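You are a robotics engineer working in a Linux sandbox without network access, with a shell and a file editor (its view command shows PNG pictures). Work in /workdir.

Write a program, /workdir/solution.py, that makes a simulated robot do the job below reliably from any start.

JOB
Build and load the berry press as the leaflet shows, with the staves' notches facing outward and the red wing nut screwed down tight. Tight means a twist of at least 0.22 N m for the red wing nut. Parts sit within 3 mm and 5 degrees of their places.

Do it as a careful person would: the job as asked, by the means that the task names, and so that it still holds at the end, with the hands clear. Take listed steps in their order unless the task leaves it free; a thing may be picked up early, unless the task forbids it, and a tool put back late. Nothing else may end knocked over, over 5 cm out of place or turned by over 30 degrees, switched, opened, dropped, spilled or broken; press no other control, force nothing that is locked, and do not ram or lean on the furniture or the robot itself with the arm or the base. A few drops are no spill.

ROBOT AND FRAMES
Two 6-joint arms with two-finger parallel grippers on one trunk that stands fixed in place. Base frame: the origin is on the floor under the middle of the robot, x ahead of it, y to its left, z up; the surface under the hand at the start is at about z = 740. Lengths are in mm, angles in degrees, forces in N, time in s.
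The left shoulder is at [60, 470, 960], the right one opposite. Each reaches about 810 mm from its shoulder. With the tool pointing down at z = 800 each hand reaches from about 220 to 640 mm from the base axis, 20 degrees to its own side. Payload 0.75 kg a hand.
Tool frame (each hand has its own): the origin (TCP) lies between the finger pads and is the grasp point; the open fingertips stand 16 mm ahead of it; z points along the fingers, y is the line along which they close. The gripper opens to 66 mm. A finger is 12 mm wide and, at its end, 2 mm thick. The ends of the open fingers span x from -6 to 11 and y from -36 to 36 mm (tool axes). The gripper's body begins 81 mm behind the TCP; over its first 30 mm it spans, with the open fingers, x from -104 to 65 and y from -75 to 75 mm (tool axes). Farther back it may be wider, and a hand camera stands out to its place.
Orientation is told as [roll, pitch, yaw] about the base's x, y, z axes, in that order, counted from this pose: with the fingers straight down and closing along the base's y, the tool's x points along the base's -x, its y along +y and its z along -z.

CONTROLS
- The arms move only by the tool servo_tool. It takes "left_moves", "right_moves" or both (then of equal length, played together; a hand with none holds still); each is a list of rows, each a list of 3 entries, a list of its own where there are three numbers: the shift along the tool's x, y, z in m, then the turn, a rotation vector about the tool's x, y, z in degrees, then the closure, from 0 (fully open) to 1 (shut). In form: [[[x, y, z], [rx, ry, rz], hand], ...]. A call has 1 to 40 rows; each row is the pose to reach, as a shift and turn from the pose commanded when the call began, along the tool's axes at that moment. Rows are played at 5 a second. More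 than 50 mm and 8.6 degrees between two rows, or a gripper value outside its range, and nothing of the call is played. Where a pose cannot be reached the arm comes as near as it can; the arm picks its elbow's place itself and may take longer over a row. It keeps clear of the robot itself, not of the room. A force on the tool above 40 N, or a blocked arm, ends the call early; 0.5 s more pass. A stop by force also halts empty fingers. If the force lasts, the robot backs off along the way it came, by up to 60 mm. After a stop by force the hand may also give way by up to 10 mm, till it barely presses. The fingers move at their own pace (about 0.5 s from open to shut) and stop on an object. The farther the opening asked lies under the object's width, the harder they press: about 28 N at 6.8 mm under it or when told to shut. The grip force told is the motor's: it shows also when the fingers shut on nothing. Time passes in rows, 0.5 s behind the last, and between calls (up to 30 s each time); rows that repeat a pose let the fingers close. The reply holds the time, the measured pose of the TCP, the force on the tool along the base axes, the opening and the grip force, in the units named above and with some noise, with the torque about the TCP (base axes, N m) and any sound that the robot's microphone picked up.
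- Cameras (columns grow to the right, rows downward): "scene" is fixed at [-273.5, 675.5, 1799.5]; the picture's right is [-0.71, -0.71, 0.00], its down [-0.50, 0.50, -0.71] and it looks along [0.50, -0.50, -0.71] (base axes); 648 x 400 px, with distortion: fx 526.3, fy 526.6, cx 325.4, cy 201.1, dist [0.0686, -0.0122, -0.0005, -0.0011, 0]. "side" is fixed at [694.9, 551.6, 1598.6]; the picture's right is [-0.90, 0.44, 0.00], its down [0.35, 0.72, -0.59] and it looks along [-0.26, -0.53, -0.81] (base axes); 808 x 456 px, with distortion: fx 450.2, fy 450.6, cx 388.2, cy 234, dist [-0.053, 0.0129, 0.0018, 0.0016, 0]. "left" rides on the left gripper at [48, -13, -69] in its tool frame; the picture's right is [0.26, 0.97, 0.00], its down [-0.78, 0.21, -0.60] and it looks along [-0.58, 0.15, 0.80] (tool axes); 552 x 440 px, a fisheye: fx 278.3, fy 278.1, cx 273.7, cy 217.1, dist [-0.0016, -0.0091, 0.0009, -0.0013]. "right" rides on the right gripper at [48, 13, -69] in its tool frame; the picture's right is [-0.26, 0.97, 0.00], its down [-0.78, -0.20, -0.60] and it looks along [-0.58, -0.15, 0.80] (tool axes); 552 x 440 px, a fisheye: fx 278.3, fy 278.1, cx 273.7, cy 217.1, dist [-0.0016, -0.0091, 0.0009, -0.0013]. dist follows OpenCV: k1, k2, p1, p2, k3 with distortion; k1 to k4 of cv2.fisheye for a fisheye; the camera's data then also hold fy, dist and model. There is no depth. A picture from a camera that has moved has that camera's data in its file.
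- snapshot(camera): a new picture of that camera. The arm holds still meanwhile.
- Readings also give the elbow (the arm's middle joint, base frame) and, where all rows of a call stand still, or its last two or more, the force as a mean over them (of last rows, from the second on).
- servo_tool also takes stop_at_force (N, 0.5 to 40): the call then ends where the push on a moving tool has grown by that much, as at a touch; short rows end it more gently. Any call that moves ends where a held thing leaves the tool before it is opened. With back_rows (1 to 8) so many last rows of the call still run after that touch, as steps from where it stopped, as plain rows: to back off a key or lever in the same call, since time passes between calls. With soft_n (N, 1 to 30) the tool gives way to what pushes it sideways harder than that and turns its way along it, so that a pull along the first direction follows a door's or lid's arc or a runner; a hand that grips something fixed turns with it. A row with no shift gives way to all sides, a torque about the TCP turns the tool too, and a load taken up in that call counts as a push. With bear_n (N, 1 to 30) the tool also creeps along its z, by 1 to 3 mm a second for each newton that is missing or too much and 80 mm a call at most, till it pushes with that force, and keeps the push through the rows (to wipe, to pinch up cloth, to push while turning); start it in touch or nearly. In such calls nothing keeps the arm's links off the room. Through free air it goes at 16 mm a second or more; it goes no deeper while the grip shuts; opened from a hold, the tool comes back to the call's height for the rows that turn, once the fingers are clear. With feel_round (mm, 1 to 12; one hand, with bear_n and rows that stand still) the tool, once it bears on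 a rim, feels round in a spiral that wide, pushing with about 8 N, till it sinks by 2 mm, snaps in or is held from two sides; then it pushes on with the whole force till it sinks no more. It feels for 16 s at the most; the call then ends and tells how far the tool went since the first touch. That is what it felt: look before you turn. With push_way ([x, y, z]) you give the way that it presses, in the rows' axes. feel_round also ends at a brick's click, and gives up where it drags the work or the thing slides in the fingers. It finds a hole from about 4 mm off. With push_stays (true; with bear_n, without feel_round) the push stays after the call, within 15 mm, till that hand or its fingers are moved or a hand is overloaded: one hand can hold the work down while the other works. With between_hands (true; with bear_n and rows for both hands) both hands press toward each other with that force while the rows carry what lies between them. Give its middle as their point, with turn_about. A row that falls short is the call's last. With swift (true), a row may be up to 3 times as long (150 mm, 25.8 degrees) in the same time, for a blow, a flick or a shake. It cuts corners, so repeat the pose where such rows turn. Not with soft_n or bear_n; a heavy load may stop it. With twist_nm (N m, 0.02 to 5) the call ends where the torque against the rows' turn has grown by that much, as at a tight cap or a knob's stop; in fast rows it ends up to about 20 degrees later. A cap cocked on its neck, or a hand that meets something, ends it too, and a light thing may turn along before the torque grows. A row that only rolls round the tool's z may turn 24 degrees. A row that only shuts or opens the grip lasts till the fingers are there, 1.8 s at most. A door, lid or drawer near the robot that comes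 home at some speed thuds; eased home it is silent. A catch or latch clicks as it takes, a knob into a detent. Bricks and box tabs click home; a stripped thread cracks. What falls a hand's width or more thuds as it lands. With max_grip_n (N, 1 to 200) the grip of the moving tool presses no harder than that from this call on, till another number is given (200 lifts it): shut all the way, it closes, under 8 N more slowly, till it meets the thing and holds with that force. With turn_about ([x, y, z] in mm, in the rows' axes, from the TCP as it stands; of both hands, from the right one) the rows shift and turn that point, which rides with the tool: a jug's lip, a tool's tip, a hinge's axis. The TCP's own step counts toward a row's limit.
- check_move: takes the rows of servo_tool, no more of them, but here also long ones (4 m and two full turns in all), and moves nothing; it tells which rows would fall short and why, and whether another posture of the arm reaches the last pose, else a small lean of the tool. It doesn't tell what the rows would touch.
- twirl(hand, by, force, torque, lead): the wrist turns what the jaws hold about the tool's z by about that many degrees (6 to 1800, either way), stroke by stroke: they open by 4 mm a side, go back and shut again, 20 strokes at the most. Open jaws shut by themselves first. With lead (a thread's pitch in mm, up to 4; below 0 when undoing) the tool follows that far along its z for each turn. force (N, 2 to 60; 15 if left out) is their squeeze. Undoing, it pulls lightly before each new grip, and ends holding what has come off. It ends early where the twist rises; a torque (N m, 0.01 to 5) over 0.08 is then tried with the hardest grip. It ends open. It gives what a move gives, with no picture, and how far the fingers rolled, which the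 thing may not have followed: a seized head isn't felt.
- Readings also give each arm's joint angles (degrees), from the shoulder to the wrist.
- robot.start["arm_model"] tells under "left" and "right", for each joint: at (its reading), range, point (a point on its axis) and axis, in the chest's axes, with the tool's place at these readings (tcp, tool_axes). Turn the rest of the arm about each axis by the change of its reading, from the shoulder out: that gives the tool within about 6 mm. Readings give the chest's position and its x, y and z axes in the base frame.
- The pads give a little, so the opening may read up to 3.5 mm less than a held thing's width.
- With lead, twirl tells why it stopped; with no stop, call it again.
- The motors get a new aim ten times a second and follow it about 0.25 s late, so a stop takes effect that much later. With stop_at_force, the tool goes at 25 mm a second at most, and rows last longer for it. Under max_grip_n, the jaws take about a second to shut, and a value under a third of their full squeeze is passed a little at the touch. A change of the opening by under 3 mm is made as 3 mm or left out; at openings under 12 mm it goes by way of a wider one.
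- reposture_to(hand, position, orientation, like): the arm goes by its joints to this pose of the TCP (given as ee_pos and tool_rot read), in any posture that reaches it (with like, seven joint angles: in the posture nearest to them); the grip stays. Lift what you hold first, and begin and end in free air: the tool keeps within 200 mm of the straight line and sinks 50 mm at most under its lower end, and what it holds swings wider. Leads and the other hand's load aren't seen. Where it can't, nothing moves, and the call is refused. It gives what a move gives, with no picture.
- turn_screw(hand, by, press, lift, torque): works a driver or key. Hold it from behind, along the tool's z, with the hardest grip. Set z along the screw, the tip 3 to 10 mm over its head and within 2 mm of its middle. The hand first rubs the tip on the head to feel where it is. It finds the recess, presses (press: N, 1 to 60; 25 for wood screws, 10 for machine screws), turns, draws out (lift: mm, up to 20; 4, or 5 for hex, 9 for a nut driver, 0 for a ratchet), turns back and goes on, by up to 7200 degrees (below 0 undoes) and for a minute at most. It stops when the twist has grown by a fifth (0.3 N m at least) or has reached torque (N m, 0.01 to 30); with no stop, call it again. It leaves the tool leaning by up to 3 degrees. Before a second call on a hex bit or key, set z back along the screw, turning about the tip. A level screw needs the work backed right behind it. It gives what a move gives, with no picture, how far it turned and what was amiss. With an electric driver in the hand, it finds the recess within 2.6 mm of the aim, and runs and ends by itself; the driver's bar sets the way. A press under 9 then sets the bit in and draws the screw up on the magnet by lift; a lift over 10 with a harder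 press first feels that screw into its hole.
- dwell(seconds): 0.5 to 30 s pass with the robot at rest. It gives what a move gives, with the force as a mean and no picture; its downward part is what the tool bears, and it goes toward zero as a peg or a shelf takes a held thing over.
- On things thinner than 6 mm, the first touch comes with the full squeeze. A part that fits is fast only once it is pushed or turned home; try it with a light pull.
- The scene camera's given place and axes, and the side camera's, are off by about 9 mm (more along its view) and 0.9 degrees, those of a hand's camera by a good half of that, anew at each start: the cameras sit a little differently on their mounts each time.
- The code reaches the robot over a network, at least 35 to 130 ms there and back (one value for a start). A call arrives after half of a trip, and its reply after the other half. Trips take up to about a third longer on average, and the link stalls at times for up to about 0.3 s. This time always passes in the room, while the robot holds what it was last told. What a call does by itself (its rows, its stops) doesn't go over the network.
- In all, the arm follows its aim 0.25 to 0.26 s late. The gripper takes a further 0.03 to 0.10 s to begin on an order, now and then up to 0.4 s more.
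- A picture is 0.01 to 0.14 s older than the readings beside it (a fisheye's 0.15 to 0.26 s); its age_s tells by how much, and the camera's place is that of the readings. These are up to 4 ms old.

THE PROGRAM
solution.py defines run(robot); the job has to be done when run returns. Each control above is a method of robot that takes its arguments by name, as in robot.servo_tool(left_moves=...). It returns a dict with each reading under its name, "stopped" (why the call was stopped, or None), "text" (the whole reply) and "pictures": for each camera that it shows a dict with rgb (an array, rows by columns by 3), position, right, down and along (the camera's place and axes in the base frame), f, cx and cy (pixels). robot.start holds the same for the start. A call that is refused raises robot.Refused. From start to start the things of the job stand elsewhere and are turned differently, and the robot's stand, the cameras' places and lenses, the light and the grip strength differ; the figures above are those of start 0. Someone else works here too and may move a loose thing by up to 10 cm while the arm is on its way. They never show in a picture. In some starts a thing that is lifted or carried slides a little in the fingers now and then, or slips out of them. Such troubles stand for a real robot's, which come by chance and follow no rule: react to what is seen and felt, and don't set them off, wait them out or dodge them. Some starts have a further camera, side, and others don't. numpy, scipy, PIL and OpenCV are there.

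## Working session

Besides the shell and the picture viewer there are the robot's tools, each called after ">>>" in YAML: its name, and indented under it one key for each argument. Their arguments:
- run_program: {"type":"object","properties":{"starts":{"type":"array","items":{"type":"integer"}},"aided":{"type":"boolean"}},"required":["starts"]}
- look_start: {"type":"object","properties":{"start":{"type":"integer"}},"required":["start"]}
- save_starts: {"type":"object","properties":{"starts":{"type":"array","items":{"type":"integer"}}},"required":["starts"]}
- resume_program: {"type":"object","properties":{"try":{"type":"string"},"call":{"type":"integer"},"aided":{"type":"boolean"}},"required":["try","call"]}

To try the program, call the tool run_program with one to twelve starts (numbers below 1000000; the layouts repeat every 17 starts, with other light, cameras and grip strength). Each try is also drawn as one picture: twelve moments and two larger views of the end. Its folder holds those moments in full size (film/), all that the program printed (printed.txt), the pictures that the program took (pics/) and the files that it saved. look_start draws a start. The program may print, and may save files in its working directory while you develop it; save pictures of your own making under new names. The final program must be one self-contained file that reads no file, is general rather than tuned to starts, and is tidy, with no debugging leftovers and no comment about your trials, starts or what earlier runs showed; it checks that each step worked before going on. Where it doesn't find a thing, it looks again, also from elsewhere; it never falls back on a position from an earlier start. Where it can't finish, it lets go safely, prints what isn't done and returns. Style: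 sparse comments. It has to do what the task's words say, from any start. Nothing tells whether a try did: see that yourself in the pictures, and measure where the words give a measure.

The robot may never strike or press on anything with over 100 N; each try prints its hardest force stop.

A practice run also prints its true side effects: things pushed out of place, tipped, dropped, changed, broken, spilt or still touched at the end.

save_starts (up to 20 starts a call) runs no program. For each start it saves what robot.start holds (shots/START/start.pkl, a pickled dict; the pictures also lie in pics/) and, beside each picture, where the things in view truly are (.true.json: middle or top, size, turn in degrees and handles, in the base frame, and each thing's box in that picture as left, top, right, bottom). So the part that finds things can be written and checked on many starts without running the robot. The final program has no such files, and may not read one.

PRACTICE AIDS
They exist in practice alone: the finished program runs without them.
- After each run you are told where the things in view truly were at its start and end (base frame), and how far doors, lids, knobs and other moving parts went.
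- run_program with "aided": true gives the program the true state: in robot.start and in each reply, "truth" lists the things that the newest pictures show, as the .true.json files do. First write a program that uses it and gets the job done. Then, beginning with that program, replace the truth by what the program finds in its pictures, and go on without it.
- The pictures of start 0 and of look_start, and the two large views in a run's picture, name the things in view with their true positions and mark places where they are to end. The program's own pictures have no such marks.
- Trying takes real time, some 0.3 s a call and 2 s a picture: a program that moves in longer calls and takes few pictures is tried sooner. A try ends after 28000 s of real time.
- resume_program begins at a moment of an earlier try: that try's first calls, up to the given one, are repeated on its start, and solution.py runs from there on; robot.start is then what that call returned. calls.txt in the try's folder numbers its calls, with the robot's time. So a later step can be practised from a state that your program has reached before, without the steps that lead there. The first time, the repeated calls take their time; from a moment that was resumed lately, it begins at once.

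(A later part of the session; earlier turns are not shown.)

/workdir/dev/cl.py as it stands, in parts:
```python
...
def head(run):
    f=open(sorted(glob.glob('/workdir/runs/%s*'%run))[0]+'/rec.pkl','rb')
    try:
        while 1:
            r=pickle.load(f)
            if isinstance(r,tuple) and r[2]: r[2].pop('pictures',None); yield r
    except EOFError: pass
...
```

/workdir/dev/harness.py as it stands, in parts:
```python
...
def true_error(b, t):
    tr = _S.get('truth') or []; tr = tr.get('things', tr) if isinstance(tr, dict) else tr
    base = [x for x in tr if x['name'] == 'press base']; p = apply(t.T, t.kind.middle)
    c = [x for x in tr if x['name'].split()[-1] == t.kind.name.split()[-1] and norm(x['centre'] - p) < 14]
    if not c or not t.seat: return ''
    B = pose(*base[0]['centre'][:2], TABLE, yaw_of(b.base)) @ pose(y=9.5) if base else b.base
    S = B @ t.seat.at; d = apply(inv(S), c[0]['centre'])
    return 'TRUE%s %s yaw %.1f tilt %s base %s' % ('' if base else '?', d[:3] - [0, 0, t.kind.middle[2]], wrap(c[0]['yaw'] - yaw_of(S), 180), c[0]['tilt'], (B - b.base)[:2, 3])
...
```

>>> run_program:
  starts: [34,35,36,37,38,39,40,41,42,43]
  aided: true

```text
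start 34: the program ran to its end; ended at 1270 s after 806 calls; force stops 0; side effects: none; picture: runs/024_start34/film.png
truly, at the start (base frame, mm): press base middle [372.0, 18.0, 848.0], turned -84.0 degrees; oak stave middle [458.0, 373.0, 795.0], turned -63.0 degrees; oak stave middle [479.0, 334.0, 795.0], turned -63.0 degrees; oak stave middle [499.0, 295.0, 795.0], turned -63.0 degrees; oak stave middle [519.0, 255.0, 795.0], turned -63.0 degrees; oak stave middle [539.0, 216.0, 795.0], turned -63.0 degrees; oak stave middle [512.0, 400.0, 795.0], turned -63.0 degrees; oak stave middle [532.0, 361.0, 795.0], turned -63.0 degrees; oak stave middle [552.0, 322.0, 795.0], turned -63.0 degrees; oak stave middle [572.0, 283.0, 795.0], turned -63.0 degrees; oak stave middle [592.0, 244.0, 795.0], turned -63.0 degrees; green hoop middle [291.0, 272.0, 748.0], turned -82.0 degrees; pulp bag middle [336.0, -188.0, 775.0], turned -89.0 degrees; half board middle [301.0, -461.0, 760.0], turned -73.0 degrees; press block middle [383.0, -319.0, 758.0], turned 79.0 degrees; pulp bag middle [266.0, -189.0, 775.0], turned 91.0 degrees
truly, at the end (base frame, mm): press base middle [320.0, 63.0, 848.0], turned -81.0 degrees; oak stave middle [267.0, 54.0, 837.0], turned -81.0 degrees; oak stave middle [284.0, 20.0, 837.0], turned -45.0 degrees; oak stave middle [319.0, 2.0, 837.0], turned -8.0 degrees; oak stave middle [384.0, 35.0, 837.0], turned 62.0 degrees; oak stave middle [357.0, 9.0, 837.0], turned 27.0 degrees; oak stave middle [391.0, 74.0, 837.0], turned 99.0 degrees; oak stave middle [373.0, 108.0, 837.0], turned 135.0 degrees; oak stave middle [339.0, 127.0, 837.0], turned 171.0 degrees; oak stave middle [272.0, 93.0, 837.0], turned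 -117.0 degrees; oak stave middle [301.0, 119.0, 838.0], turned -154.0 degrees; green hoop middle [328.0, 66.0, 875.0], turned -80.0 degrees; pulp bag middle [299.0, 59.0, 821.0], turned 99.0 degrees; half board middle [301.0, 59.0, 872.0], turned 98.0 degrees; press block middle [333.0, 42.0, 884.0], turned 100.0 degrees; pulp bag middle [358.0, 69.0, 821.0], turned -82.0 degrees

start 35: the program ran to its end; ended at 2589 s after 1710 calls; force stops 5, the hardest at 42 N; side effects: none; picture: runs/024_start35/film.png
truly, at the start (base frame, mm): press base middle [545.0, 54.0, 848.0], turned -100.0 degrees; oak stave middle [613.0, 442.0, 795.0], turned -110.0 degrees; oak stave middle [598.0, 400.0, 795.0], turned -110.0 degrees; oak stave middle [583.0, 359.0, 795.0], turned -110.0 degrees; oak stave middle [569.0, 317.0, 795.0], turned -110.0 degrees; oak stave middle [554.0, 276.0, 795.0], turned -110.0 degrees; oak stave middle [669.0, 421.0, 795.0], turned -110.0 degrees; oak stave middle [655.0, 380.0, 795.0], turned -110.0 degrees; oak stave middle [640.0, 339.0, 795.0], turned -110.0 degrees; oak stave middle [625.0, 297.0, 795.0], turned -110.0 degrees; oak stave middle [610.0, 256.0, 795.0], turned -110.0 degrees; green hoop middle [414.0, 346.0, 748.0], turned 104.0 degrees; pulp bag middle [446.0, -154.0, 775.0], turned -82.0 degrees; half board middle [366.0, -307.0, 760.0], turned -89.0 degrees; press block middle [603.0, -326.0, 758.0], turned 108.0 degrees; pulp bag middle [377.0, -164.0, 775.0], turned 98.0 degrees
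truly, at the end (base frame, mm): press base middle [400.0, 133.0, 848.0], turned -99.0 degrees; oak stave middle [464.0, 160.0, 837.0], turned 118.0 degrees; oak stave middle [352.0, 104.0, 837.0], turned -63.0 degrees; oak stave middle [436.0, 188.0, 837.0], turned 153.0 degrees; oak stave middle [364.0, 177.0, 837.0], turned -134.0 degrees; oak stave middle [418.0, 70.0, 837.0], turned 7.0 degrees; oak stave middle [452.0, 87.0, 837.0], turned 44.0 degrees; oak stave middle [346.0, 142.0, 837.0], turned -99.0 degrees; oak stave middle [398.0, 194.0, 837.0], turned -171.0 degrees; oak stave middle [380.0, 76.0, 837.0], turned -27.0 degrees; oak stave middle [470.0, 121.0, 837.0], turned 81.0 degrees; green hoop middle [410.0, 133.0, 875.0], turned 79.0 degrees; pulp bag middle [379.0, 141.0, 821.0], turned 74.0 degrees; half board middle [436.0, 126.0, 872.0], turned -100.0 degrees; press block middle [413.0, 155.0, 884.0], turned 79.0 degrees; pulp bag middle [437.0, 123.0, 821.0], turned -105.0 degrees

start 36: the program ran to its end; ended at 1347 s after 838 calls; force stops 1, the hardest at 40 N; side effects: none; picture: runs/024_start36/film.png
truly, at the start (base frame, mm): press base middle [453.0, 164.0, 848.0], turned -84.0 degrees; oak stave middle [494.0, 549.0, 795.0], turned -91.0 degrees; oak stave middle [493.0, 505.0, 795.0], turned -91.0 degrees; oak stave middle [492.0, 461.0, 795.0], turned -91.0 degrees; oak stave middle [491.0, 417.0, 795.0], turned -91.0 degrees; oak stave middle [490.0, 373.0, 795.0], turned -91.0 degrees; oak stave middle [554.0, 548.0, 795.0], turned -91.0 degrees; oak stave middle [553.0, 504.0, 795.0], turned -91.0 degrees; oak stave middle [552.0, 460.0, 795.0], turned -91.0 degrees; oak stave middle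 [551.0, 416.0, 795.0], turned -91.0 degrees; oak stave middle [550.0, 372.0, 795.0], turned -91.0 degrees; green hoop middle [336.0, 445.0, 748.0], turned -89.0 degrees; pulp bag middle [336.0, -64.0, 775.0], turned -104.0 degrees; half board middle [371.0, -217.0, 760.0], turned -83.0 degrees; press block middle [484.0, 3.0, 758.0], turned 132.0 degrees; pulp bag middle [268.0, -47.0, 775.0], turned 76.0 degrees
truly, at the end (base frame, mm): press base middle [440.0, 174.0, 848.0], turned -83.0 degrees; oak stave middle [503.0, 144.0, 837.0], turned 62.0 degrees; oak stave middle [494.0, 217.0, 837.0], turned 132.0 degrees; oak stave middle [422.0, 231.0, 837.0], turned -155.0 degrees; oak stave middle [402.0, 132.0, 837.0], turned -47.0 degrees; oak stave middle [475.0, 118.0, 837.0], turned 25.0 degrees; oak stave middle [510.0, 182.0, 837.0], turned 97.0 degrees; oak stave middle [460.0, 236.0, 837.0], turned 168.0 degrees; oak stave middle [393.0, 205.0, 837.0], turned -119.0 degrees; oak stave middle [386.0, 167.0, 837.0], turned -83.0 degrees; oak stave middle [436.0, 113.0, 838.0], turned -12.0 degrees; green hoop middle [447.0, 173.0, 875.0], turned -84.0 degrees; pulp bag middle [478.0, 180.0, 821.0], turned -83.0 degrees; half board middle [476.0, 178.0, 872.0], turned -84.0 degrees; press block middle [451.0, 149.0, 884.0], turned 95.0 degrees; pulp bag middle [419.0, 173.0, 821.0], turned 99.0 degrees

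start 37: the program ran to its end; ended at 980 s after 631 calls; force stops 2, the hardest at 40 N; side effects: none; picture: runs/024_start37/film.png
truly, at the start (base frame, mm): press base middle [378.0, -57.0, 848.0], turned -89.0 degrees; oak stave middle [531.0, 282.0, 795.0], turned -90.0 degrees; oak stave middle [531.0, 238.0, 795.0], turned -90.0 degrees; oak stave middle [531.0, 194.0, 795.0], turned -90.0 degrees; oak stave middle [531.0, 150.0, 795.0], turned -90.0 degrees; oak stave middle [531.0, 106.0, 795.0], turned -90.0 degrees; oak stave middle [591.0, 282.0, 795.0], turned -90.0 degrees; oak stave middle [591.0, 238.0, 795.0], turned -90.0 degrees; oak stave middle [591.0, 194.0, 795.0], turned -90.0 degrees; oak stave middle [591.0, 150.0, 795.0], turned -90.0 degrees; oak stave middle [591.0, 106.0, 795.0], turned -90.0 degrees; green hoop middle [372.0, 237.0, 748.0], turned -99.0 degrees; pulp bag middle [423.0, -265.0, 775.0], turned -85.0 degrees; half board middle [264.0, -538.0, 760.0], turned 87.0 degrees; press block middle [590.0, -11.0, 758.0], turned 23.0 degrees; pulp bag middle [353.0, -271.0, 775.0], turned 95.0 degrees
truly, at the end (base frame, mm): press base middle [300.0, 72.0, 848.0], turned -87.0 degrees; oak stave middle [360.0, 38.0, 838.0], turned 57.0 degrees; oak stave middle [291.0, 12.0, 838.0], turned -16.0 degrees; oak stave middle [372.0, 76.0, 838.0], turned 92.0 degrees; oak stave middle [260.0, 34.0, 838.0], turned -51.0 degrees; oak stave middle [246.0, 70.0, 838.0], turned -87.0 degrees; oak stave middle [357.0, 112.0, 838.0], turned 130.0 degrees; oak stave middle [325.0, 133.0, 837.0], turned 165.0 degrees; oak stave middle [257.0, 108.0, 838.0], turned -122.0 degrees; oak stave middle [287.0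, 132.0, 837.0], turned -159.0 degrees; oak stave middle [331.0, 14.0, 837.0], turned 21.0 degrees; green hoop middle [311.0, 73.0, 875.0], turned 93.0 degrees; pulp bag middle [279.0, 70.0, 821.0], turned 92.0 degrees; half board middle [263.0, -85.0, 760.0], turned 49.0 degrees; press block middle [590.0, -11.0, 758.0], turned 23.0 degrees; pulp bag middle [338.0, 73.0, 821.0], turned -88.0 degrees
Not finished: the half board could not be put down

start 38: the program ran to its end; ended at 1298 s after 811 calls; force stops 0; side effects: none; picture: runs/024_start38/film.png
truly, at the start (base frame, mm): press base middle [475.0, 123.0, 848.0], turned -82.0 degrees; oak stave middle [488.0, 487.0, 795.0], turned -75.0 degrees; oak stave middle [499.0, 445.0, 795.0], turned -75.0 degrees; oak stave middle [511.0, 402.0, 795.0], turned -75.0 degrees; oak stave middle [522.0, 360.0, 795.0], turned -75.0 degrees; oak stave middle [533.0, 317.0, 795.0], turned -75.0 degrees; oak stave middle [546.0, 503.0, 795.0], turned -75.0 degrees; oak stave middle [557.0, 460.0, 795.0], turned -75.0 degrees; oak stave middle [568.0, 418.0, 795.0], turned -75.0 degrees; oak stave middle [580.0, 375.0, 795.0], turned -75.0 degrees; oak stave middle [591.0, 333.0, 795.0], turned -75.0 degrees; green hoop middle [347.0, 362.0, 748.0], turned -93.0 degrees; pulp bag middle [401.0, -84.0, 775.0], turned -80.0 degrees; half board middle [383.0, -263.0, 760.0], turned 153.0 degrees; press block middle [551.0, -87.0, 758.0], turned 150.0 degrees; pulp bag middle [332.0, -97.0, 775.0], turned 100.0 degrees
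truly, at the end (base frame, mm): press base middle [429.0, 158.0, 848.0], turned -82.0 degrees; oak stave middle [483.0, 202.0, 837.0], turned 134.0 degrees; oak stave middle [411.0, 215.0, 837.0], turned -154.0 degrees; oak stave middle [374.0, 150.0, 838.0], turned -82.0 degrees; oak stave middle [426.0, 97.0, 837.0], turned -9.0 degrees; oak stave middle [492.0, 130.0, 837.0], turned 63.0 degrees; oak stave middle [499.0, 167.0, 837.0], turned 97.0 degrees; oak stave middle [448.0, 221.0, 837.0], turned 169.0 degrees; oak stave middle [381.0, 190.0, 838.0], turned -118.0 degrees; oak stave middle [392.0, 115.0, 837.0], turned -45.0 degrees; oak stave middle [465.0, 103.0, 837.0], turned 27.0 degrees; green hoop middle [436.0, 160.0, 875.0], turned -83.0 degrees; pulp bag middle [467.0, 161.0, 821.0], turned -85.0 degrees; half board middle [464.0, 163.0, 872.0], turned -81.0 degrees; press block middle [439.0, 134.0, 884.0], turned 96.0 degrees; pulp bag middle [408.0, 156.0, 821.0], turned 98.0 degrees

start 39: the program ran to its end; ended at 1001 s after 630 calls; force stops 0; side effects: none; picture: runs/024_start39/film.png
truly, at the start (base frame, mm): press base middle [369.0, 162.0, 848.0], turned -94.0 degrees; oak stave middle [454.0, 512.0, 795.0], turned -86.0 degrees; oak stave middle [457.0, 468.0, 795.0], turned -86.0 degrees; oak stave middle [460.0, 424.0, 795.0], turned -86.0 degrees; oak stave middle [463.0, 380.0, 795.0], turned -86.0 degrees; oak stave middle [467.0, 336.0, 795.0], turned -86.0 degrees; oak stave middle [514.0, 516.0, 795.0], turned -86.0 degrees; oak stave middle [517.0, 472.0, 795.0], turned -86.0 degrees; oak stave middle [520.0, 429.0, 795.0], turned -86.0 degrees; oak stave middle [523.0, 385.0, 795.0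], turned -86.0 degrees; oak stave middle [527.0, 341.0, 795.0], turned -86.0 degrees; green hoop middle [336.0, 388.0, 748.0], turned 88.0 degrees; pulp bag middle [349.0, -34.0, 775.0], turned -85.0 degrees; half board middle [244.0, -195.0, 760.0], turned -78.0 degrees; press block middle [508.0, -83.0, 758.0], turned 112.0 degrees; pulp bag middle [279.0, -39.0, 775.0], turned 95.0 degrees
truly, at the end (base frame, mm): press base middle [369.0, 162.0, 848.0], turned -94.0 degrees; oak stave middle [441.0, 156.0, 838.0], turned 86.0 degrees; oak stave middle [362.0, 222.0, 838.0], turned -166.0 degrees; oak stave middle [315.0, 166.0, 838.0], turned -94.0 degrees; oak stave middle [354.0, 103.0, 837.0], turned -22.0 degrees; oak stave middle [426.0, 119.0, 838.0], turned 49.0 degrees; oak stave middle [431.0, 194.0, 837.0], turned 122.0 degrees; oak stave middle [400.0, 219.0, 838.0], turned 157.0 degrees; oak stave middle [330.0, 201.0, 838.0], turned -129.0 degrees; oak stave middle [325.0, 128.0, 838.0], turned -58.0 degrees; oak stave middle [392.0, 100.0, 837.0], turned 12.0 degrees; green hoop middle [380.0, 161.0, 875.0], turned 85.0 degrees; pulp bag middle [407.0, 159.0, 821.0], turned -95.0 degrees; half board middle [351.0, 164.0, 872.0], turned 88.0 degrees; press block middle [259.0, 74.0, 758.0], turned -179.0 degrees; pulp bag middle [347.0, 165.0, 821.0], turned 87.0 degrees
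Not finished: the block would not go into its place

start 40: the program ran to its end; ended at 627 s after 386 calls; force stops 0; side effects: none; picture: runs/024_start40/film.png
truly, at the start (base frame, mm): press base middle [411.0, 52.0, 848.0], turned -108.0 degrees; oak stave middle [501.0, 445.0, 795.0], turned -94.0 degrees; oak stave middle [498.0, 401.0, 795.0], turned -94.0 degrees; oak stave middle [496.0, 358.0, 795.0], turned -94.0 degrees; oak stave middle [493.0, 314.0, 795.0], turned -94.0 degrees; oak stave middle [490.0, 270.0, 795.0], turned -94.0 degrees; oak stave middle [561.0, 442.0, 795.0], turned -94.0 degrees; oak stave middle [558.0, 398.0, 795.0], turned -94.0 degrees; oak stave middle [555.0, 354.0, 795.0], turned -94.0 degrees; oak stave middle [553.0, 310.0, 795.0], turned -94.0 degrees; oak stave middle [550.0, 266.0, 795.0], turned -94.0 degrees; green hoop middle [351.0, 320.0, 748.0], turned -107.0 degrees; pulp bag middle [337.0, -167.0, 775.0], turned -87.0 degrees; half board middle [494.0, -262.0, 760.0], turned -176.0 degrees; press block middle [496.0, -126.0, 758.0], turned -130.0 degrees; pulp bag middle [267.0, -171.0, 775.0], turned 93.0 degrees
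truly, at the end (base frame, mm): press base middle [360.0, 100.0, 848.0], turned -107.0 degrees; oak stave middle [429.0, 79.0, 838.0], turned 73.0 degrees; oak stave middle [332.0, 45.0, 838.0], turned -35.0 degrees; oak stave middle [369.0, 34.0, 838.0], turned 1.0 degrees; oak stave middle [223.0, 21.0, 747.0], turned 85.0 degrees; oak stave middle [485.0, 196.0, 754.0], turned -29.0 degrees; oak stave middle [428.0, 118.0, 838.0], turned 110.0 degrees; oak stave middle [404.0, 149.0, 838.0], turned 146.0 degrees; oak stave middle [367.0, 160.0, 838.0], turned -179.0 degrees; oak stave middle [308.0, 115.0, 838.0], turned -106.0 degrees; oak stave middle [309.0, 77.0, 838.0], turned -71.0 degrees; green hoop middle [351.0, 320.0, 748.0], turned -107.0 degrees; pulp bag middle [339.0, 105.0, 821.0], turned 74.0 degrees; half board middle [494.0, -262.0, 760.0], turned -176.0 degrees; press block middle [496.0, -126.0, 758.0], turned -130.0 degrees; pulp bag middle [396.0, 90.0, 821.0], turned -107.0 degrees
Not finished: no way was found to move the stave

start 41: the program ran to its end; ended at 1202 s after 754 calls; force stops 2, the hardest at 44 N; side effects: none; picture: runs/024_start41/film.png
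truly, at the start (base frame, mm): press base middle [329.0, -51.0, 848.0], turned -78.0 degrees; oak stave middle [448.0, 342.0, 795.0], turned -92.0 degrees; oak stave middle [446.0, 298.0, 795.0], turned -92.0 degrees; oak stave middle [445.0, 254.0, 795.0], turned -92.0 degrees; oak stave middle [443.0, 210.0, 795.0], turned -92.0 degrees; oak stave middle [441.0, 166.0, 795.0], turned -92.0 degrees; oak stave middle [508.0, 339.0, 795.0], turned -92.0 degrees; oak stave middle [506.0, 295.0, 795.0], turned -92.0 degrees; oak stave middle [505.0, 251.0, 795.0], turned -92.0 degrees; oak stave middle [503.0, 207.0, 795.0], turned -92.0 degrees; oak stave middle [501.0, 163.0, 795.0], turned -92.0 degrees; green hoop middle [252.0, 192.0, 748.0], turned -77.0 degrees; pulp bag middle [294.0, -299.0, 775.0], turned -107.0 degrees; half board middle [421.0, -509.0, 760.0], turned -7.0 degrees; press block middle [531.0, -9.0, 758.0], turned 172.0 degrees; pulp bag middle [227.0, -279.0, 775.0], turned 73.0 degrees
truly, at the end (base frame, mm): press base middle [288.0, 51.0, 848.0], turned -79.0 degrees; oak stave middle [361.0, 65.0, 838.0], turned 101.0 degrees; oak stave middle [304.0, 115.0, 837.0], turned 175.0 degrees; oak stave middle [241.0, 78.0, 838.0], turned -114.0 degrees; oak stave middle [255.0, 7.0, 838.0], turned -43.0 degrees; oak stave middle [328.0, -2.0, 837.0], turned 28.0 degrees; oak stave middle [355.0, 25.0, 838.0], turned 65.0 degrees; oak stave middle [340.0, 100.0, 838.0], turned 137.0 degrees; oak stave middle [266.0, 107.0, 838.0], turned -149.0 degrees; oak stave middle [236.0, 41.0, 838.0], turned -79.0 degrees; oak stave middle [289.0, -10.0, 837.0], turned -8.0 degrees; green hoop middle [300.0, 53.0, 875.0], turned 101.0 degrees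; pulp bag middle [326.0, 60.0, 821.0], turned -76.0 degrees; half board middle [330.0, 51.0, 872.0], turned -96.0 degrees; press block middle [293.0, 77.0, 884.0], turned 102.0 degrees; pulp bag middle [269.0, 46.0, 821.0], turned 101.0 degrees
Not finished: the plate could not be put down

start 42: the program ran to its end; ended at 1073 s after 679 calls; force stops 1, the hardest at 40 N; side effects: none; picture: runs/024_start42/film.png
truly, at the start (base frame, mm): press base middle [456.0, 134.0, 848.0], turned -88.0 degrees; oak stave middle [557.0, 459.0, 795.0], turned -95.0 degrees; oak stave middle [554.0, 415.0, 795.0], turned -95.0 degrees; oak stave middle [550.0, 371.0, 795.0], turned -95.0 degrees; oak stave middle [547.0, 327.0, 795.0], turned -95.0 degrees; oak stave middle [543.0, 284.0, 795.0], turned -95.0 degrees; oak stave middle [617.0, 454.0, 795.0], turned -95.0 degrees; oak stave middle [614.0, 410.0, 795.0], turned -95.0 degrees; oak stave middle [610.0, 366.0, 795.0], turned -95.0 degrees; oak stave middle [607.0, 323.0, 795.0], turned -95.0 degrees; oak stave middle [603.0, 279.0, 795.0], turned -95.0 degrees; green hoop middle [415.0, 388.0, 748.0], turned -87.0 degrees; pulp bag middle [421.0, -117.0, 775.0], turned -87.0 degrees; half board middle [359.0, -314.0, 760.0], turned -92.0 degrees; press block middle [594.0, -76.0, 758.0], turned 89.0 degrees; pulp bag middle [351.0, -121.0, 775.0], turned 93.0 degrees
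truly, at the end (base frame, mm): press base middle [432.0, 153.0, 848.0], turned -87.0 degrees; oak stave middle [493.0, 118.0, 837.0], turned 54.0 degrees; oak stave middle [457.0, 213.0, 838.0], turned 165.0 degrees; oak stave middle [392.0, 114.0, 838.0], turned -51.0 degrees; oak stave middle [424.0, 93.0, 838.0], turned -15.0 degrees; oak stave middle [462.0, 95.0, 838.0], turned 19.0 degrees; oak stave middle [504.0, 156.0, 837.0], turned 93.0 degrees; oak stave middle [489.0, 192.0, 837.0], turned 129.0 degrees; oak stave middle [418.0, 211.0, 838.0], turned -159.0 degrees; oak stave middle [378.0, 150.0, 837.0], turned -87.0 degrees; oak stave middle [388.0, 188.0, 837.0], turned -123.0 degrees; green hoop middle [441.0, 155.0, 875.0], turned -86.0 degrees; pulp bag middle [470.0, 154.0, 821.0], turned -88.0 degrees; half board middle [470.0, 155.0, 872.0], turned -85.0 degrees; press block middle [441.0, 128.0, 884.0], turned -88.0 degrees; pulp bag middle [409.0, 150.0, 821.0], turned 95.0 degrees
Not finished: no way was found to move the block

start 43: the program ran to its end; ended at 923 s after 600 calls; force stops 0; side effects: bp board1 on the floor; picture: runs/024_start43/film.png
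truly, at the start (base frame, mm): press base middle [463.0, 122.0, 848.0], turned 97.0 degrees; oak stave middle [568.0, 492.0, 795.0], turned -116.0 degrees; oak stave middle [549.0, 453.0, 795.0], turned -116.0 degrees; oak stave middle [529.0, 413.0, 795.0], turned -116.0 degrees; oak stave middle [510.0, 374.0, 795.0], turned -116.0 degrees; oak stave middle [490.0, 334.0, 795.0], turned -116.0 degrees; oak stave middle [622.0, 466.0, 795.0], turned -116.0 degrees; oak stave middle [603.0, 426.0, 795.0], turned -116.0 degrees; oak stave middle [583.0, 387.0, 795.0], turned -116.0 degrees; oak stave middle [564.0, 347.0, 795.0], turned -116.0 degrees; oak stave middle [544.0, 308.0, 795.0], turned -116.0 degrees; green hoop middle [353.0, 364.0, 748.0], turned -83.0 degrees; pulp bag middle [374.0, -89.0, 775.0], turned -86.0 degrees; half board middle [286.0, -304.0, 760.0], turned -91.0 degrees; press block middle [461.0, -55.0, 758.0], turned -143.0 degrees; pulp bag middle [304.0, -94.0, 775.0], turned 94.0 degrees
truly, at the end (base frame, mm): press base middle [425.0, 154.0, 848.0], turned 96.0 degrees; oak stave middle [472.0, 121.0, 837.0], turned 60.0 degrees; oak stave middle [480.0, 159.0, 837.0], turned 96.0 degrees; oak stave middle [464.0, 195.0, 837.0], turned 133.0 degrees; oak stave middle [430.0, 214.0, 837.0], turned 169.0 degrees; oak stave middle [404.0, 91.0, 837.0], turned -12.0 degrees; oak stave middle [362.0, 184.0, 837.0], turned -120.0 degrees; oak stave middle [392.0, 209.0, 838.0], turned -156.0 degrees; oak stave middle [355.0, 146.0, 837.0], turned -84.0 degrees; oak stave middle [371.0, 110.0, 837.0], turned -48.0 degrees; oak stave middle [442.0, 95.0, 837.0], turned 23.0 degrees; green hoop middle [418.0, 154.0, 875.0], turned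 -84.0 degrees; pulp bag middle [446.0, 156.0, 821.0], turned -83.0 degrees; half board middle [286.0, -304.0, 760.0], turned -91.0 degrees; press block middle [461.0, -55.0, 758.0], turned -143.0 degrees; pulp bag middle [388.0, 148.0, 821.0], turned 96.0 degrees
Not finished: the half board was not found again
```

```bash
cd /workdir; for s in 34 35 36 37 38 39 40 41 42 43; do echo "== $s picks $(./lg 024_start$s 'gripped' | wc -l) $(./lg 024_start$s 'END')"; ./lg 024_start$s 'RECOVER.*dropped|LOST|SHORT|NO FREE' | cut -c1-80 | head -8; done
```

```text
== 34 picks 22 [806 1270] END real 1807
== 35 picks 36 [1710 2589] END real 3510
== 36 picks 26 [838 1346] END real 1752
[513 803] LOST block [578.6 -50.4 740]
== 37 picks 21 [631 980] END real 1269
[609 950] SHORT ["right hand out of reach, approached as far as the arm can: row
[615 957] SHORT ["right hand out of reach, approached as far as the arm can: row
[619 962] SHORT ["right hand out of reach, approached as far as the arm can: row
[622 964] SHORT ["right hand out of reach, approached as far as the arm can: row
[626 971] SHORT ["right hand out of reach, approached as far as the arm can: row
== 38 picks 26 [811 1298] END real 1712
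== 39 picks 22 [630 1001] END real 1172
[324 500] RECOVER hoop held dropped [352.8 471.5 787.8] 0.00
[328 506] LOST hoop [346.4 392.6 740]
[350 542] LOST half board [457.3 -202.5 740]
[569 868] LOST block [265 80 740]
[576 883] LOST block [266.9 77.7 740]
[583 898] LOST block [267.2 77.6 740]
[590 913] LOST block [266.8 77.7 740]
[597 928] LOST block [267.2 77.6 740]
== 40 picks 13 [386 627] END real 756
[149 247] LOST stave [514.6 487.5 748]
[153 255] LOST stave [574.4 483.2 748]
[333 546] LOST stave [442.4 -55.3 748]
[341 559] LOST stave [403.8 211 748]
[347 568] LOST stave [478.9 84.5 748]
[374 610] LOST stave [277.8 0 740]
[379 617] LOST stave [473.6 118 748]
== 41 picks 25 [754 1202] END real 1542
[737 1176] SHORT ["right hand out of reach, approached as far as the arm can: ro
[741 1181] SHORT ['right hand out of reach, approached as far as the arm can: ro
[745 1186] SHORT ['right hand out of reach, approached as far as the arm can: ro
[749 1193] SHORT ["right hand out of reach, approached as far as the arm can: ro
== 42 picks 23 [679 1073] END real 1345
[447 714] RECOVER half board held dropped [349.7 14.7 908.1] 0.00
[451 720] LOST half board [342.4 14.9 740]
[463 740] RECOVER half board held dropped [358.7 14.6 914.3] 0.00
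[467 747] LOST half board [351.5 13.3 740]
== 43 picks 20 [600 923] END real 1100
[483 756] RECOVER hoop held dropped [379.8 423.8 913.9] 0.00
[487 763] LOST hoop [385.9 344.7 740]
[532 837] LOST half board [245 20 740]
```

```bash
cd /workdir && for s in 34 35 36 37 38 39 40 41 42 43; do ./lg 024_start$s '(seated|mate) pulp' | sed -E "s/^/$s /; s/pulp bag score//; s/ base .*//" | cut -c1-110; done | head -70
```

```text
34 [77 137] seated  0.80 [0.7 1 0 0 0.1] TRUE [0.6 0.3 1.4] yaw 0.8 tilt 0
34 [114 186] mate  0.59 [-0.1 2.4 0 0 -1.2] AMISS TRUE [0.6 0.3 1.4] yaw 0.8 tilt 0
34 [114 186] seated  0.62 [-2.4 -1.3 0 0 0.1] AMISS TRUE [-3.4 -1.3 1.4] yaw 0.8 tilt 0
34 [141 220] seated  0.83 [-0.4 0.1 0 0 -0.5] TRUE [-0.5 -0.5 1.4] yaw 0.8 tilt 0
34 [141 220] mate  0.67 [-2.6 -1.2 0 0 0.9] AMISS TRUE [-3.4 -1.3 1.4] yaw 0.8 tilt 0
34 [165 253] mate  0.60 [-0.3 1.2 0 0 0] TRUE [-0.5 -0.5 1.4] yaw 0.8 tilt 0
34 [165 253] seated  0.80 [-0.5 0.1 0 0 0.1] TRUE [-1 1.4 1.4] yaw 0.8 tilt 0
35 [97 180] seated  0.68 [-0.9 1 0 0 1.2] TRUE [-2 -0.7 1.4] yaw 2.2 tilt 0
35 [139 235] mate  0.60 [-0.4 0.6 0 0 1.3] TRUE [-2 -0.7 1.4] yaw 2.2 tilt 0
35 [139 235] seated  0.62 [-2.4 1.4 0 0 0.2] AMISS TRUE [-1.2 2.8 1.4] yaw 1.2 tilt 0
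35 [157 263] mate  0.67 [-0.9 2 0 0 1.6] TRUE [-2 -0.7 1.4] yaw 2.2 tilt 0
35 [157 263] seated  0.74 [0.8 0.3 0 0 0.8] TRUE [1.1 2.4 1.4] yaw 1.2 tilt 0
36 [73 121] seated  0.80 [0.2 1.6 0 0 -1.4] TRUE [2 -0.9 1.4] yaw -2.5 tilt 0
36 [100 159] seated  0.55 [0.6 -0.2 0 0 1] TRUE [1.8 0.9 1.4] yaw 1.5 tilt 0
36 [100 159] mate  0.65 [2.7 2.2 0 0 -1.9] AMISS 
36 [124 189] mate  0.73 [0.4 -0.1 0 0 1.6] TRUE [1.8 0.9 1.4] yaw 1.5 tilt 0
36 [124 189] seated  0.70 [-0.9 0.7 0 0 -0.2] TRUE [-1 -0.5 1.4] yaw -0.5 tilt 0
37 [99 171] seated  0.76 [1.6 0.1 0 0 -0.7] 
37 [121 206] mate  0.51 [1.6 0.1 0 0 -0.7] 
37 [121 206] seated  0.56 [-2.4 1.1 0 0 -0.8] AMISS 
37 [145 238] mate  0.77 [1.4 0.8 0 0 -0.4] 
37 [145 238] seated  0.85 [-1.5 -0.1 0 0 -0.3] 
38 [79 134] seated  0.74 [0.1 2 0 0 -0.8] TRUE [-0.2 1.4 1.4] yaw -1.3 tilt 0
38 [112 179] seated  0.62 [0.8 0.9 0 0 0.1] TRUE [1 1.1 1.4] yaw -0.3 tilt 0
38 [112 179] mate  0.59 [1.3 3.5 0 0 -1.1] AMISS TRUE [-0.2 1.4 1.4] yaw -1.3 tilt 0
38 [133 205] mate  0.61 [0.2 1.3 0 0 0.3] TRUE [1 1.1 1.4] yaw -0.3 tilt 0
38 [133 205] seated  0.78 [1.1 0.2 0 0 -2.7] TRUE [2.5 -1 1.4] yaw -3.3 tilt 0
39 [54 84] seated  0.85 [0.4 0.8 0 0 -1.8] TRUE [0.8 -0.9 1.4] yaw -2.7 tilt 0
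39 [84 125] seated  0.58 [1.6 1.1 0 0 0.4] TRUE [1.7 2.1 1.4] yaw 0.3 tilt 0
39 [84 125] mate  0.57 [1.8 1.8 0 0 -2.5] AMISS TRUE [0.8 -0.9 1.4] yaw -2.7 tilt 0
39 [103 149] mate  0.59 [0.8 1.4 0 0 0.8] TRUE [1.7 2.1 1.4] yaw 0.3 tilt 0
39 [103 149] seated  0.75 [0 1.2 0 0 -0.6] TRUE [0.8 -0.9 1.4] yaw -1.7 tilt 0
40 [81 141] seated  0.70 [0.3 -0.2 0 0 -0.2] TRUE [-1.2 -1.7 1.4] yaw 0.3 tilt 0
40 [103 175] mate  0.55 [-0.5 0.3 0 0 -1] TRUE [-1.2 -1.7 1.4] yaw 0.3 tilt 0
40 [103 175] seated  0.69 [-3.7 0.6 0 0 0.7] AMISS TRUE [-3.4 0.9 1.4] yaw 1.3 tilt 0
40 [123 205] mate  0.71 [-0.5 0.1 0 0 0] TRUE [-1.2 -1.7 1.4] yaw 0.3 tilt 0
40 [123 205] seated  0.83 [-1.5 -0.3 0 0 0.9] TRUE [-2.4 1.2 1.4] yaw 1.3 tilt 0
41 [124 225] seated  0.69 [-0.1 2.3 0 0 2.2] AMISS TRUE [-1.5 1 1.4] yaw 3.2 tilt 0
41 [154 257] seated  0.73 [0.5 0.8 0 0 2.6] TRUE [-0.7 -0.2 1.4] yaw 3.2 tilt 0
41 [199 330] seated  0.84 [-2.2 1.2 0 0 -0.3] AMISS TRUE [-1.8 2.7 1.4] yaw 0.2 tilt 0
41 [199 330] mate  0.63 [0.2 1.6 0 0 3.7] AMISS TRUE [-0.7 -0.2 1.4] yaw 3.2 tilt 0
41 [223 363] mate  0.71 [-2.5 2.1 0 0 -1.3] AMISS TRUE [-1.8 2.7 1.4] yaw 0.2 tilt 0
41 [223 363] seated  0.75 [-0.3 0.9 0 0 1.9] TRUE [-1.7 0 1.4] yaw 3.2 tilt 0
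41 [241 391] seated  0.84 [-0.9 -1.1 0 0 0] TRUE [-1.2 0.6 1.4] yaw 0.2 tilt 0
41 [241 391] mate  0.72 [-1.1 1.1 0 0 2.8] TRUE [-1.7 0 1.4] yaw 3.2 tilt 0
42 [79 137] seated  0.73 [0.4 0.6 0 0 -1.5] TRUE [1.3 -1 1.4] yaw -2.5 tilt 0
42 [121 194] seated  0.62 [1.1 2.8 0 0 -1.3] AMISS TRUE [1.4 3 1.4] yaw -1.5 tilt 0
42 [121 194] mate  0.55 [0.4 0.6 0 0 -1.5] TRUE [1.3 -1 1.4] yaw -2.5 tilt 0
42 [147 227] seated  0.71 [-2.3 -2.2 0 0 -0.6] AMISS TRUE [-2.8 -0.8 1.4] yaw -1.5 tilt 0
42 [147 227] mate  0.68 [-0.3 1.1 0 0 -1.2] TRUE [1.3 -1 1.4] yaw -2.5 tilt 0
42 [169 253] seated  0.81 [-1.4 1.5 0 0 2.2] TRUE [-1.6 3.1 1.4] yaw 1.5 tilt 0
42 [169 253] mate  0.62 [-0.1 1.2 0 0 -1.7] TRUE [1.3 -1 1.4] yaw -2.5 tilt 0
43 [114 206] seated  0.73 [1.9 1.9 0 0 -1] AMISS TRUE [2.3 2.9 1.4] yaw -0.7 tilt 0
43 [132 227] seated  0.62 [-1.5 1.3 0 0 1.1] TRUE [-1.7 3.3 1.4] yaw 1.3 tilt 0
43 [182 289] seated  0.51 [2.3 0.2 0 0 1.4] AMISS TRUE [1.9 0 1.4] yaw -0.7 tilt 0
43 [182 289] mate  0.57 [-0.8 2.8 0 0 1.2] AMISS TRUE [-1.8 2.3 1.4] yaw 1.3 tilt 0
43 [200 315] mate  0.66 [1.6 2.2 0 0 -0.9] AMISS TRUE [1.9 0 1.4] yaw -0.7 tilt 0
43 [200 315] seated  0.62 [0.6 0.9 0 0 0.8] TRUE [0.2 2.1 1.4] yaw 1.3 tilt 0
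43 [220 342] seated  0.62 [0.5 -0.1 0 0 0.3] TRUE [-2.2 -0.6 1.4] yaw 0.3 tilt 0
43 [220 342] mate  0.66 [-0.8 2.3 0 0 1.4] AMISS TRUE [0.2 2.1 1.4] yaw 1.3 tilt 0
43 [242 371] mate  0.61 [-2.7 1.4 0 0 0.1] AMISS TRUE [-2.2 -0.6 1.4] yaw 0.3 tilt 0
43 [242 371] seated  0.68 [0.4 -0.4 0 0 0.5] TRUE [0.1 1.1 1.4] yaw 1.3 tilt 0
43 [268 406] seated  0.83 [-1.9 -0.5 0 0 0.1] TRUE [-2.3 -1.6 1.4] yaw 0.3 tilt 0
43 [268 406] mate  0.73 [-0.7 0.6 0 0 1] TRUE [0.1 1.1 1.4] yaw 1.3 tilt 0
```

```bash
cd /workdir && sed -i 's/@ pose(y=9.5) if base/@ pose(y=8.4) if base/' dev/harness.py; ./lg 024_start35 'move|seated|STOP|MARK|stroke' | grep -v 'stave' | sed -E 's/ base .*//; s/stopped in row//; s/; the comm.*//' | cut -c1-125 | tail -n +22 | head -75
```

```text
[686 1030] STOPPED  7 (left hand): the force on the tool passed its limit at 41 N (the readings are from after the stop)
[689 1034] STOPPED  8 (left hand): the force on the tool passed its limit at 40 N (the readings are from after the stop)
[692 1039] STOPPED  7 (left hand): the force on the tool passed its limit at 40 N (the readings are from after the stop)
[695 1044] STOPPED  7 (left hand): the force on the tool passed its limit at 41 N (the readings are from after the stop)
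[705 1062] move left 0 lean 0 [481.8 260 740] [473.4 145.2 790] True
[756 1145] move left 0 lean 0 [620 434.8 748] [473.4 145.2 790] True
[783 1188] move left 9 lean 0 [461.8 340 740] [376.7 75.4 790] True
[818 1238] move left 0 lean 0 [604.8 393.5 748] [450.7 176.6 790] True
[883 1337] move left 0 lean 0 [589.6 352.2 748] [450.7 176.6 790] True
[918 1389] move left 9 lean 0 [461.8 340 740] [354 106.8 790] True
[965 1451] move left 2 lean 12 [421.8 300 740] [413.9 188.7 790] True
[1023 1538] move left 2 lean 12 [574.5 310.8 748] [413.9 188.7 790] True
[1104 1643] move left 2 lean 12 [341.8 220 740] [413.9 188.7 790] True
[1151 1706] move left 0 lean 0 [421.8 300 740] [354.1 145.5 790] True
[1219 1800] move left 10 lean 12 [461.8 340 740] [354.1 145.5 790] True
[1250 1840] move left 10 lean 12 [421.8 300 740] [377 176.8 790] True
[1276 1876] move left 25 lean 0 [421.1 342.2 740] [413.7 126 867.6] True
[1307 1920] seated hoop score 0.59 [-1 1.6 -3.2 1.8 -0.4] TRUE [-3.1 0 -0.6] yaw 8.2 tilt 0
[1307 1920] MARK hoop real 2415
[1307 1920] move right 64 lean 12 [367.2 -312.7 740] [394.5 -20 740] False
[1324 1956] move left 48 lean 24 [394.5 -20 740] [439.8 117.4 852] True
[1379 2036] seated half board score 0.60 [0 -1.5 0 0 0.4] TRUE [-4.6 -0.6 0] yaw 8.2 tilt 0
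[1379 2036] move right 29 lean 12 [469.7 -369.8 740] [394.5 -20 740] False
[1394 2069] move left 48 lean 24 [394.5 -20 740] [387.6 134.6 852] True
[1424 2116] seated half board score 0.57 [1.6 0.6 0 0 0.4] 
[1424 2116] MARK half board real 2647
[1424 2116] move left 0 lean 0 [325.9 -40 740] [406.2 103.2 865.7] True
[1456 2162] seated block score 0.63 [0.3 0 0 0 0.2] 
[1456 2162] move right 9 lean 0 [603.5 -334.7 740] [325.9 -20 740] False
[1472 2193] move left 0 lean 0 [325.9 -20 740] [421.2 148.8 865.7] True
[1500 2237] seated block score 0.64 [-1.1 -0.6 0 0 -0.7] TRUE [1 4 0.3] yaw 7.2 tilt 0
[1500 2237] MARK block real 2759
[1500 2237] move right 8 lean 45 [591.3 -231.6 740] [413.7 126 901.7] True
[1522 2277] seated plate score 0.57 [0.2 -0.5 0.4 0.4 0] 
[1522 2277] MARK plate real 2820
[1522 2277] move right 8 lean 45 [537.9 -418.4 740] [413.7 126 935] True
[1554 2324] seated wing nut score 0.62 [-0.7 -0.5 -2.5 0.6 0] 
[1554 2324] MARK wing nut real 2914
[1569 2350] stroke 275.41 33.60 [0.4 0.3 0] [1.3 -1.7 0] [0.04, -0.03, 0.03] False
[1580 2367] stroke 180.65 33.60 [0.6 -0.5 -1] [7 -7.3 1.8] [0.2, 0.25, 0.07] False
[1590 2382] stroke 179.90 33.60 [0.9 -1.1 0.2] [6.7 -7.3 9.4] [0.08, 0.28, 0.04] False
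[1600 2398] stroke 179.40 33.60 [1.1 -1.2 -0.5] [1.7 -1.1 1.5] [-0.07, 0.15, 0.04] False
[1610 2414] stroke 180.90 33.60 [0.3 -1.1 -1] [4.2 -4.1 4.6] [0.3, 0.14, 0.05] False
[1623 2433] stroke 179.49 33.60 [0.8 -1.2 -1.5] [4.2 -4.8 3.7] [-0.1, -0.05, 0.01] False
[1634 2450] stroke 179.18 33.60 [0.9 -1 -0.9] [1.7 -0.7 0.4] [-0.05, 0.08, 0.05] False
[1646 2468] stroke 180.59 33.60 [0.7 -1.4 -1.1] [5.2 -5.7 0] [0.13, 0.17, 0.01] False
[1656 2484] stroke 179.96 33.60 [0.8 -1.1 -1.7] [-2 1.9 -0.2] [-0.03, 0.01, 0.05] False
[1666 2508] stroke 180.38 33.60 [0.8 -0.6 -0.9] [3.2 -1.5 4.1] [0.12, 0.18, 0.05] False
[1678 2535] stroke 179.52 33.60 [1.3 -1.6 -2.2] [8.7 -8.3 6.5] [0.01, 0.31, 0.1] False
[1690 2560] STOPPED  19 (left hand): the torque grew by the amount asked
[1690 2560] stroke 138.18 32.20 [5.6 0.1 0.3] [-1.3 0.8 0.1] [0.11, 0.23, 0.02] True
[1704 2581] STOPPED  14 (left hand): the torque grew by the amount asked
[1704 2581] stroke 32.33 32.20 [-4.2 -1.3 0.8] [-3.8 2.9 0.6] [-0.17, -0.26, -0.03] True
```

View /workdir/runs/024_start35/film.png

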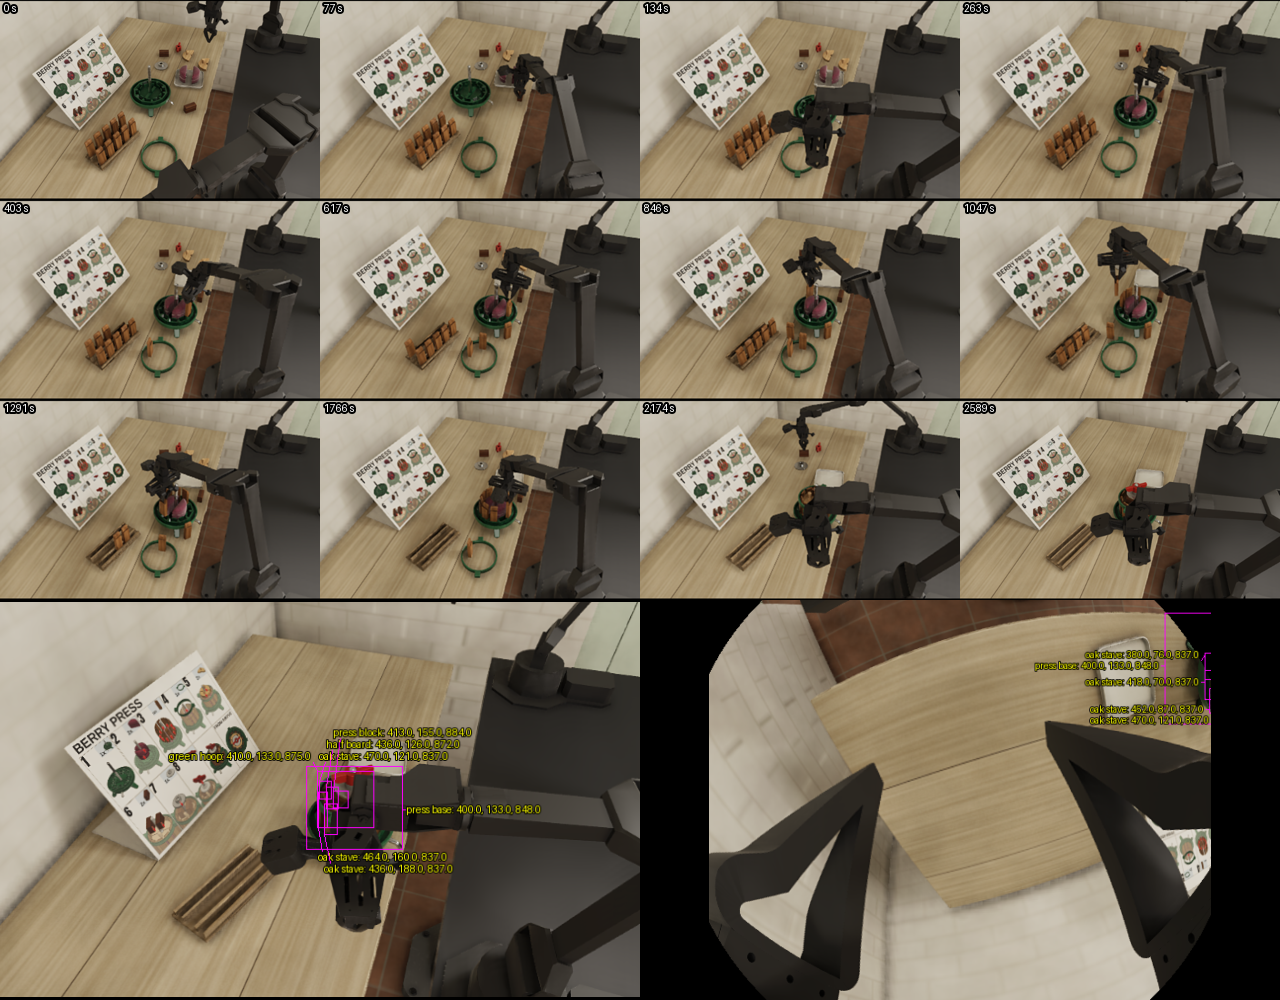

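```bash
cd /workdir && cat > dev/tt.py <<'E'
"""tt.py RUN name [a b]: truth of a thing whenever it changes"""
import sys
from cl import head
a,b=(map(int,sys.argv[3:5]) if len(sys.argv)>3 else (0,99999)); last=None
for name,kw,o in head(sys.argv[1]):
    if o['call']>b: break
    tr=o.get('truth') or []; tr=tr.get('things',tr) if isinstance(tr,dict) else tr
    c=[(tuple(int(v) for v in x['centre']),int(x['yaw']),x['tilt']) for x in tr if sys.argv[2] in x['name']]
    if c and c!=last and o['call']>=a: print(o['call'],*c); last=c
E
cd dev; python3 tt.py 024_start35 base | head -20; cd ..; ./lg 024_start35 | sed -n '1,200p' | grep -E 'base|aim|rim|sunk' | head -24 | cut -c1-130
```

```text
1 ((545, 54, 848), -100, 0)
53 ((542, 56, 848), -100, 0)
54 ((528, 65, 848), -101, 0)
55 ((513, 75, 848), -101, 0)
56 ((497, 84, 848), -101, 0)
57 ((482, 93, 848), -100, 0)
58 ((465, 102, 848), -100, 0)
59 ((448, 111, 848), -100, 0)
60 ((432, 119, 848), -100, 0)
61 ((417, 126, 848), -100, 0)
62 ((401, 133, 848), -99, 0)
63 ((400, 133, 848), -99, 0)
[30 34] base [558 45.9 740 0 0 -100.7] {'left': array([-0.1, -0.1, 0.1, -1.5, -2.3, 4]), 'right': array([1.3, 0 , 0.6, -5.7, -0.6,
[30 34] base at [558 45.9 740 0 0 -100.7] awkward 106.54 shift left [-149.5 80.9 0]
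[39 75] aim press 0.00 [0 0 0 0 0 0] [4 4 3 0.6 0.6 0.6]
[41 79] sunk to -2 [0.5 -1.1 -1.4 0 -0.2 -0.4] [-4.5 8.5 9.2]
[45 84] base at [558 45.9 740 0 0 -100.7] awkward 106.54 shift left [-149.5 80.9 0]
[52 97] rim [1 -0.8 4.5 -0.2 0 0.7]
[67 129] place base 0.61 True [1.4 0.1 0 0 0 -7.5]
[67 129] base at [413.7 126 740 0 0 -108.2] awkward 7.00 shift None None
[67 129] MARK draw_base real 217
[78 156] aim press 0.59 [0.4 1.7 -2.8 -0.5 0.2 -0.3] [0.3 0.3 0.4 0.2 0.1 0.2]
[83 163] aim press 0.58 [-0.2 0.4 0.2 -0.1 -0.2 -0.4] [0.2 0.3 0.3 0.2 0.1 0.2]
[84 165] sunk to 7.50 [1.1 1.2 -7.2 1 -0.7 0.4] [2.1 2.8 2.4]
[90 171] aim press 0.59 [0.2 -0.2 0 -0.1 0 -0.1] [0.2 0.2 0.2 0.2 0.1 0.2]
[91 173] sunk to 0.50 [0.5 0.7 -1.2 0.4 -0.2 -0.4] [2.8 2.7 2.4]
[97 180] seated pulp bag score 0.68 [-0.9 1 0 0 1.2] TRUE [-2 -0.7 1.4] yaw 2.2 tilt 0 base [-4.7 4]
[107 201] aim press 0.50 [0.8 2.5 -1.2 -0.2 0.1 -0.2] [0.3 0.4 0.2 0.2 0.2 0.2]
[112 206] aim press 0.52 [-0.2 0 -0.1 0.2 -0.1 -0.1] [0.2 0.3 0.2 0.2 0.2 0.2]
[118 212] aim press 0.52 [-0.3 -0.4 -0.1 0.1 -0.1 -0.1] [0.2 0.3 0.2 0.2 0.2 0.2]
[122 215] aim press 0.50 [0 0 0 0 0 0.1] [0.2 0.3 0.2 0.2 0.2 0.2]
[123 218] sunk to 7.50 [0 -0.6 -10.3 -1 -0.1 -0.3] [1.9 2.2 2.9]
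[129 223] aim press 0.49 [0.4 0 -0.2 0 0 -0.1] [0.2 0.2 0.1 0.2 0.2 0.2]
[130 225] sunk to 0.50 [1.5 -1.7 -1.3 0.1 0.5 -0.7] [-7.9 -11.4 2.1]
[139 235] mate pulp bag score 0.60 [-0.4 0.6 0 0 1.3] TRUE [-2 -0.7 1.4] yaw 2.2 tilt 0 base [-4.7 4]
[139 235] seated pulp bag score 0.62 [-2.4 1.4 0 0 0.2] AMISS TRUE [-1.2 2.8 1.4] yaw 1.2 tilt 0 base [-4.7 4]
```

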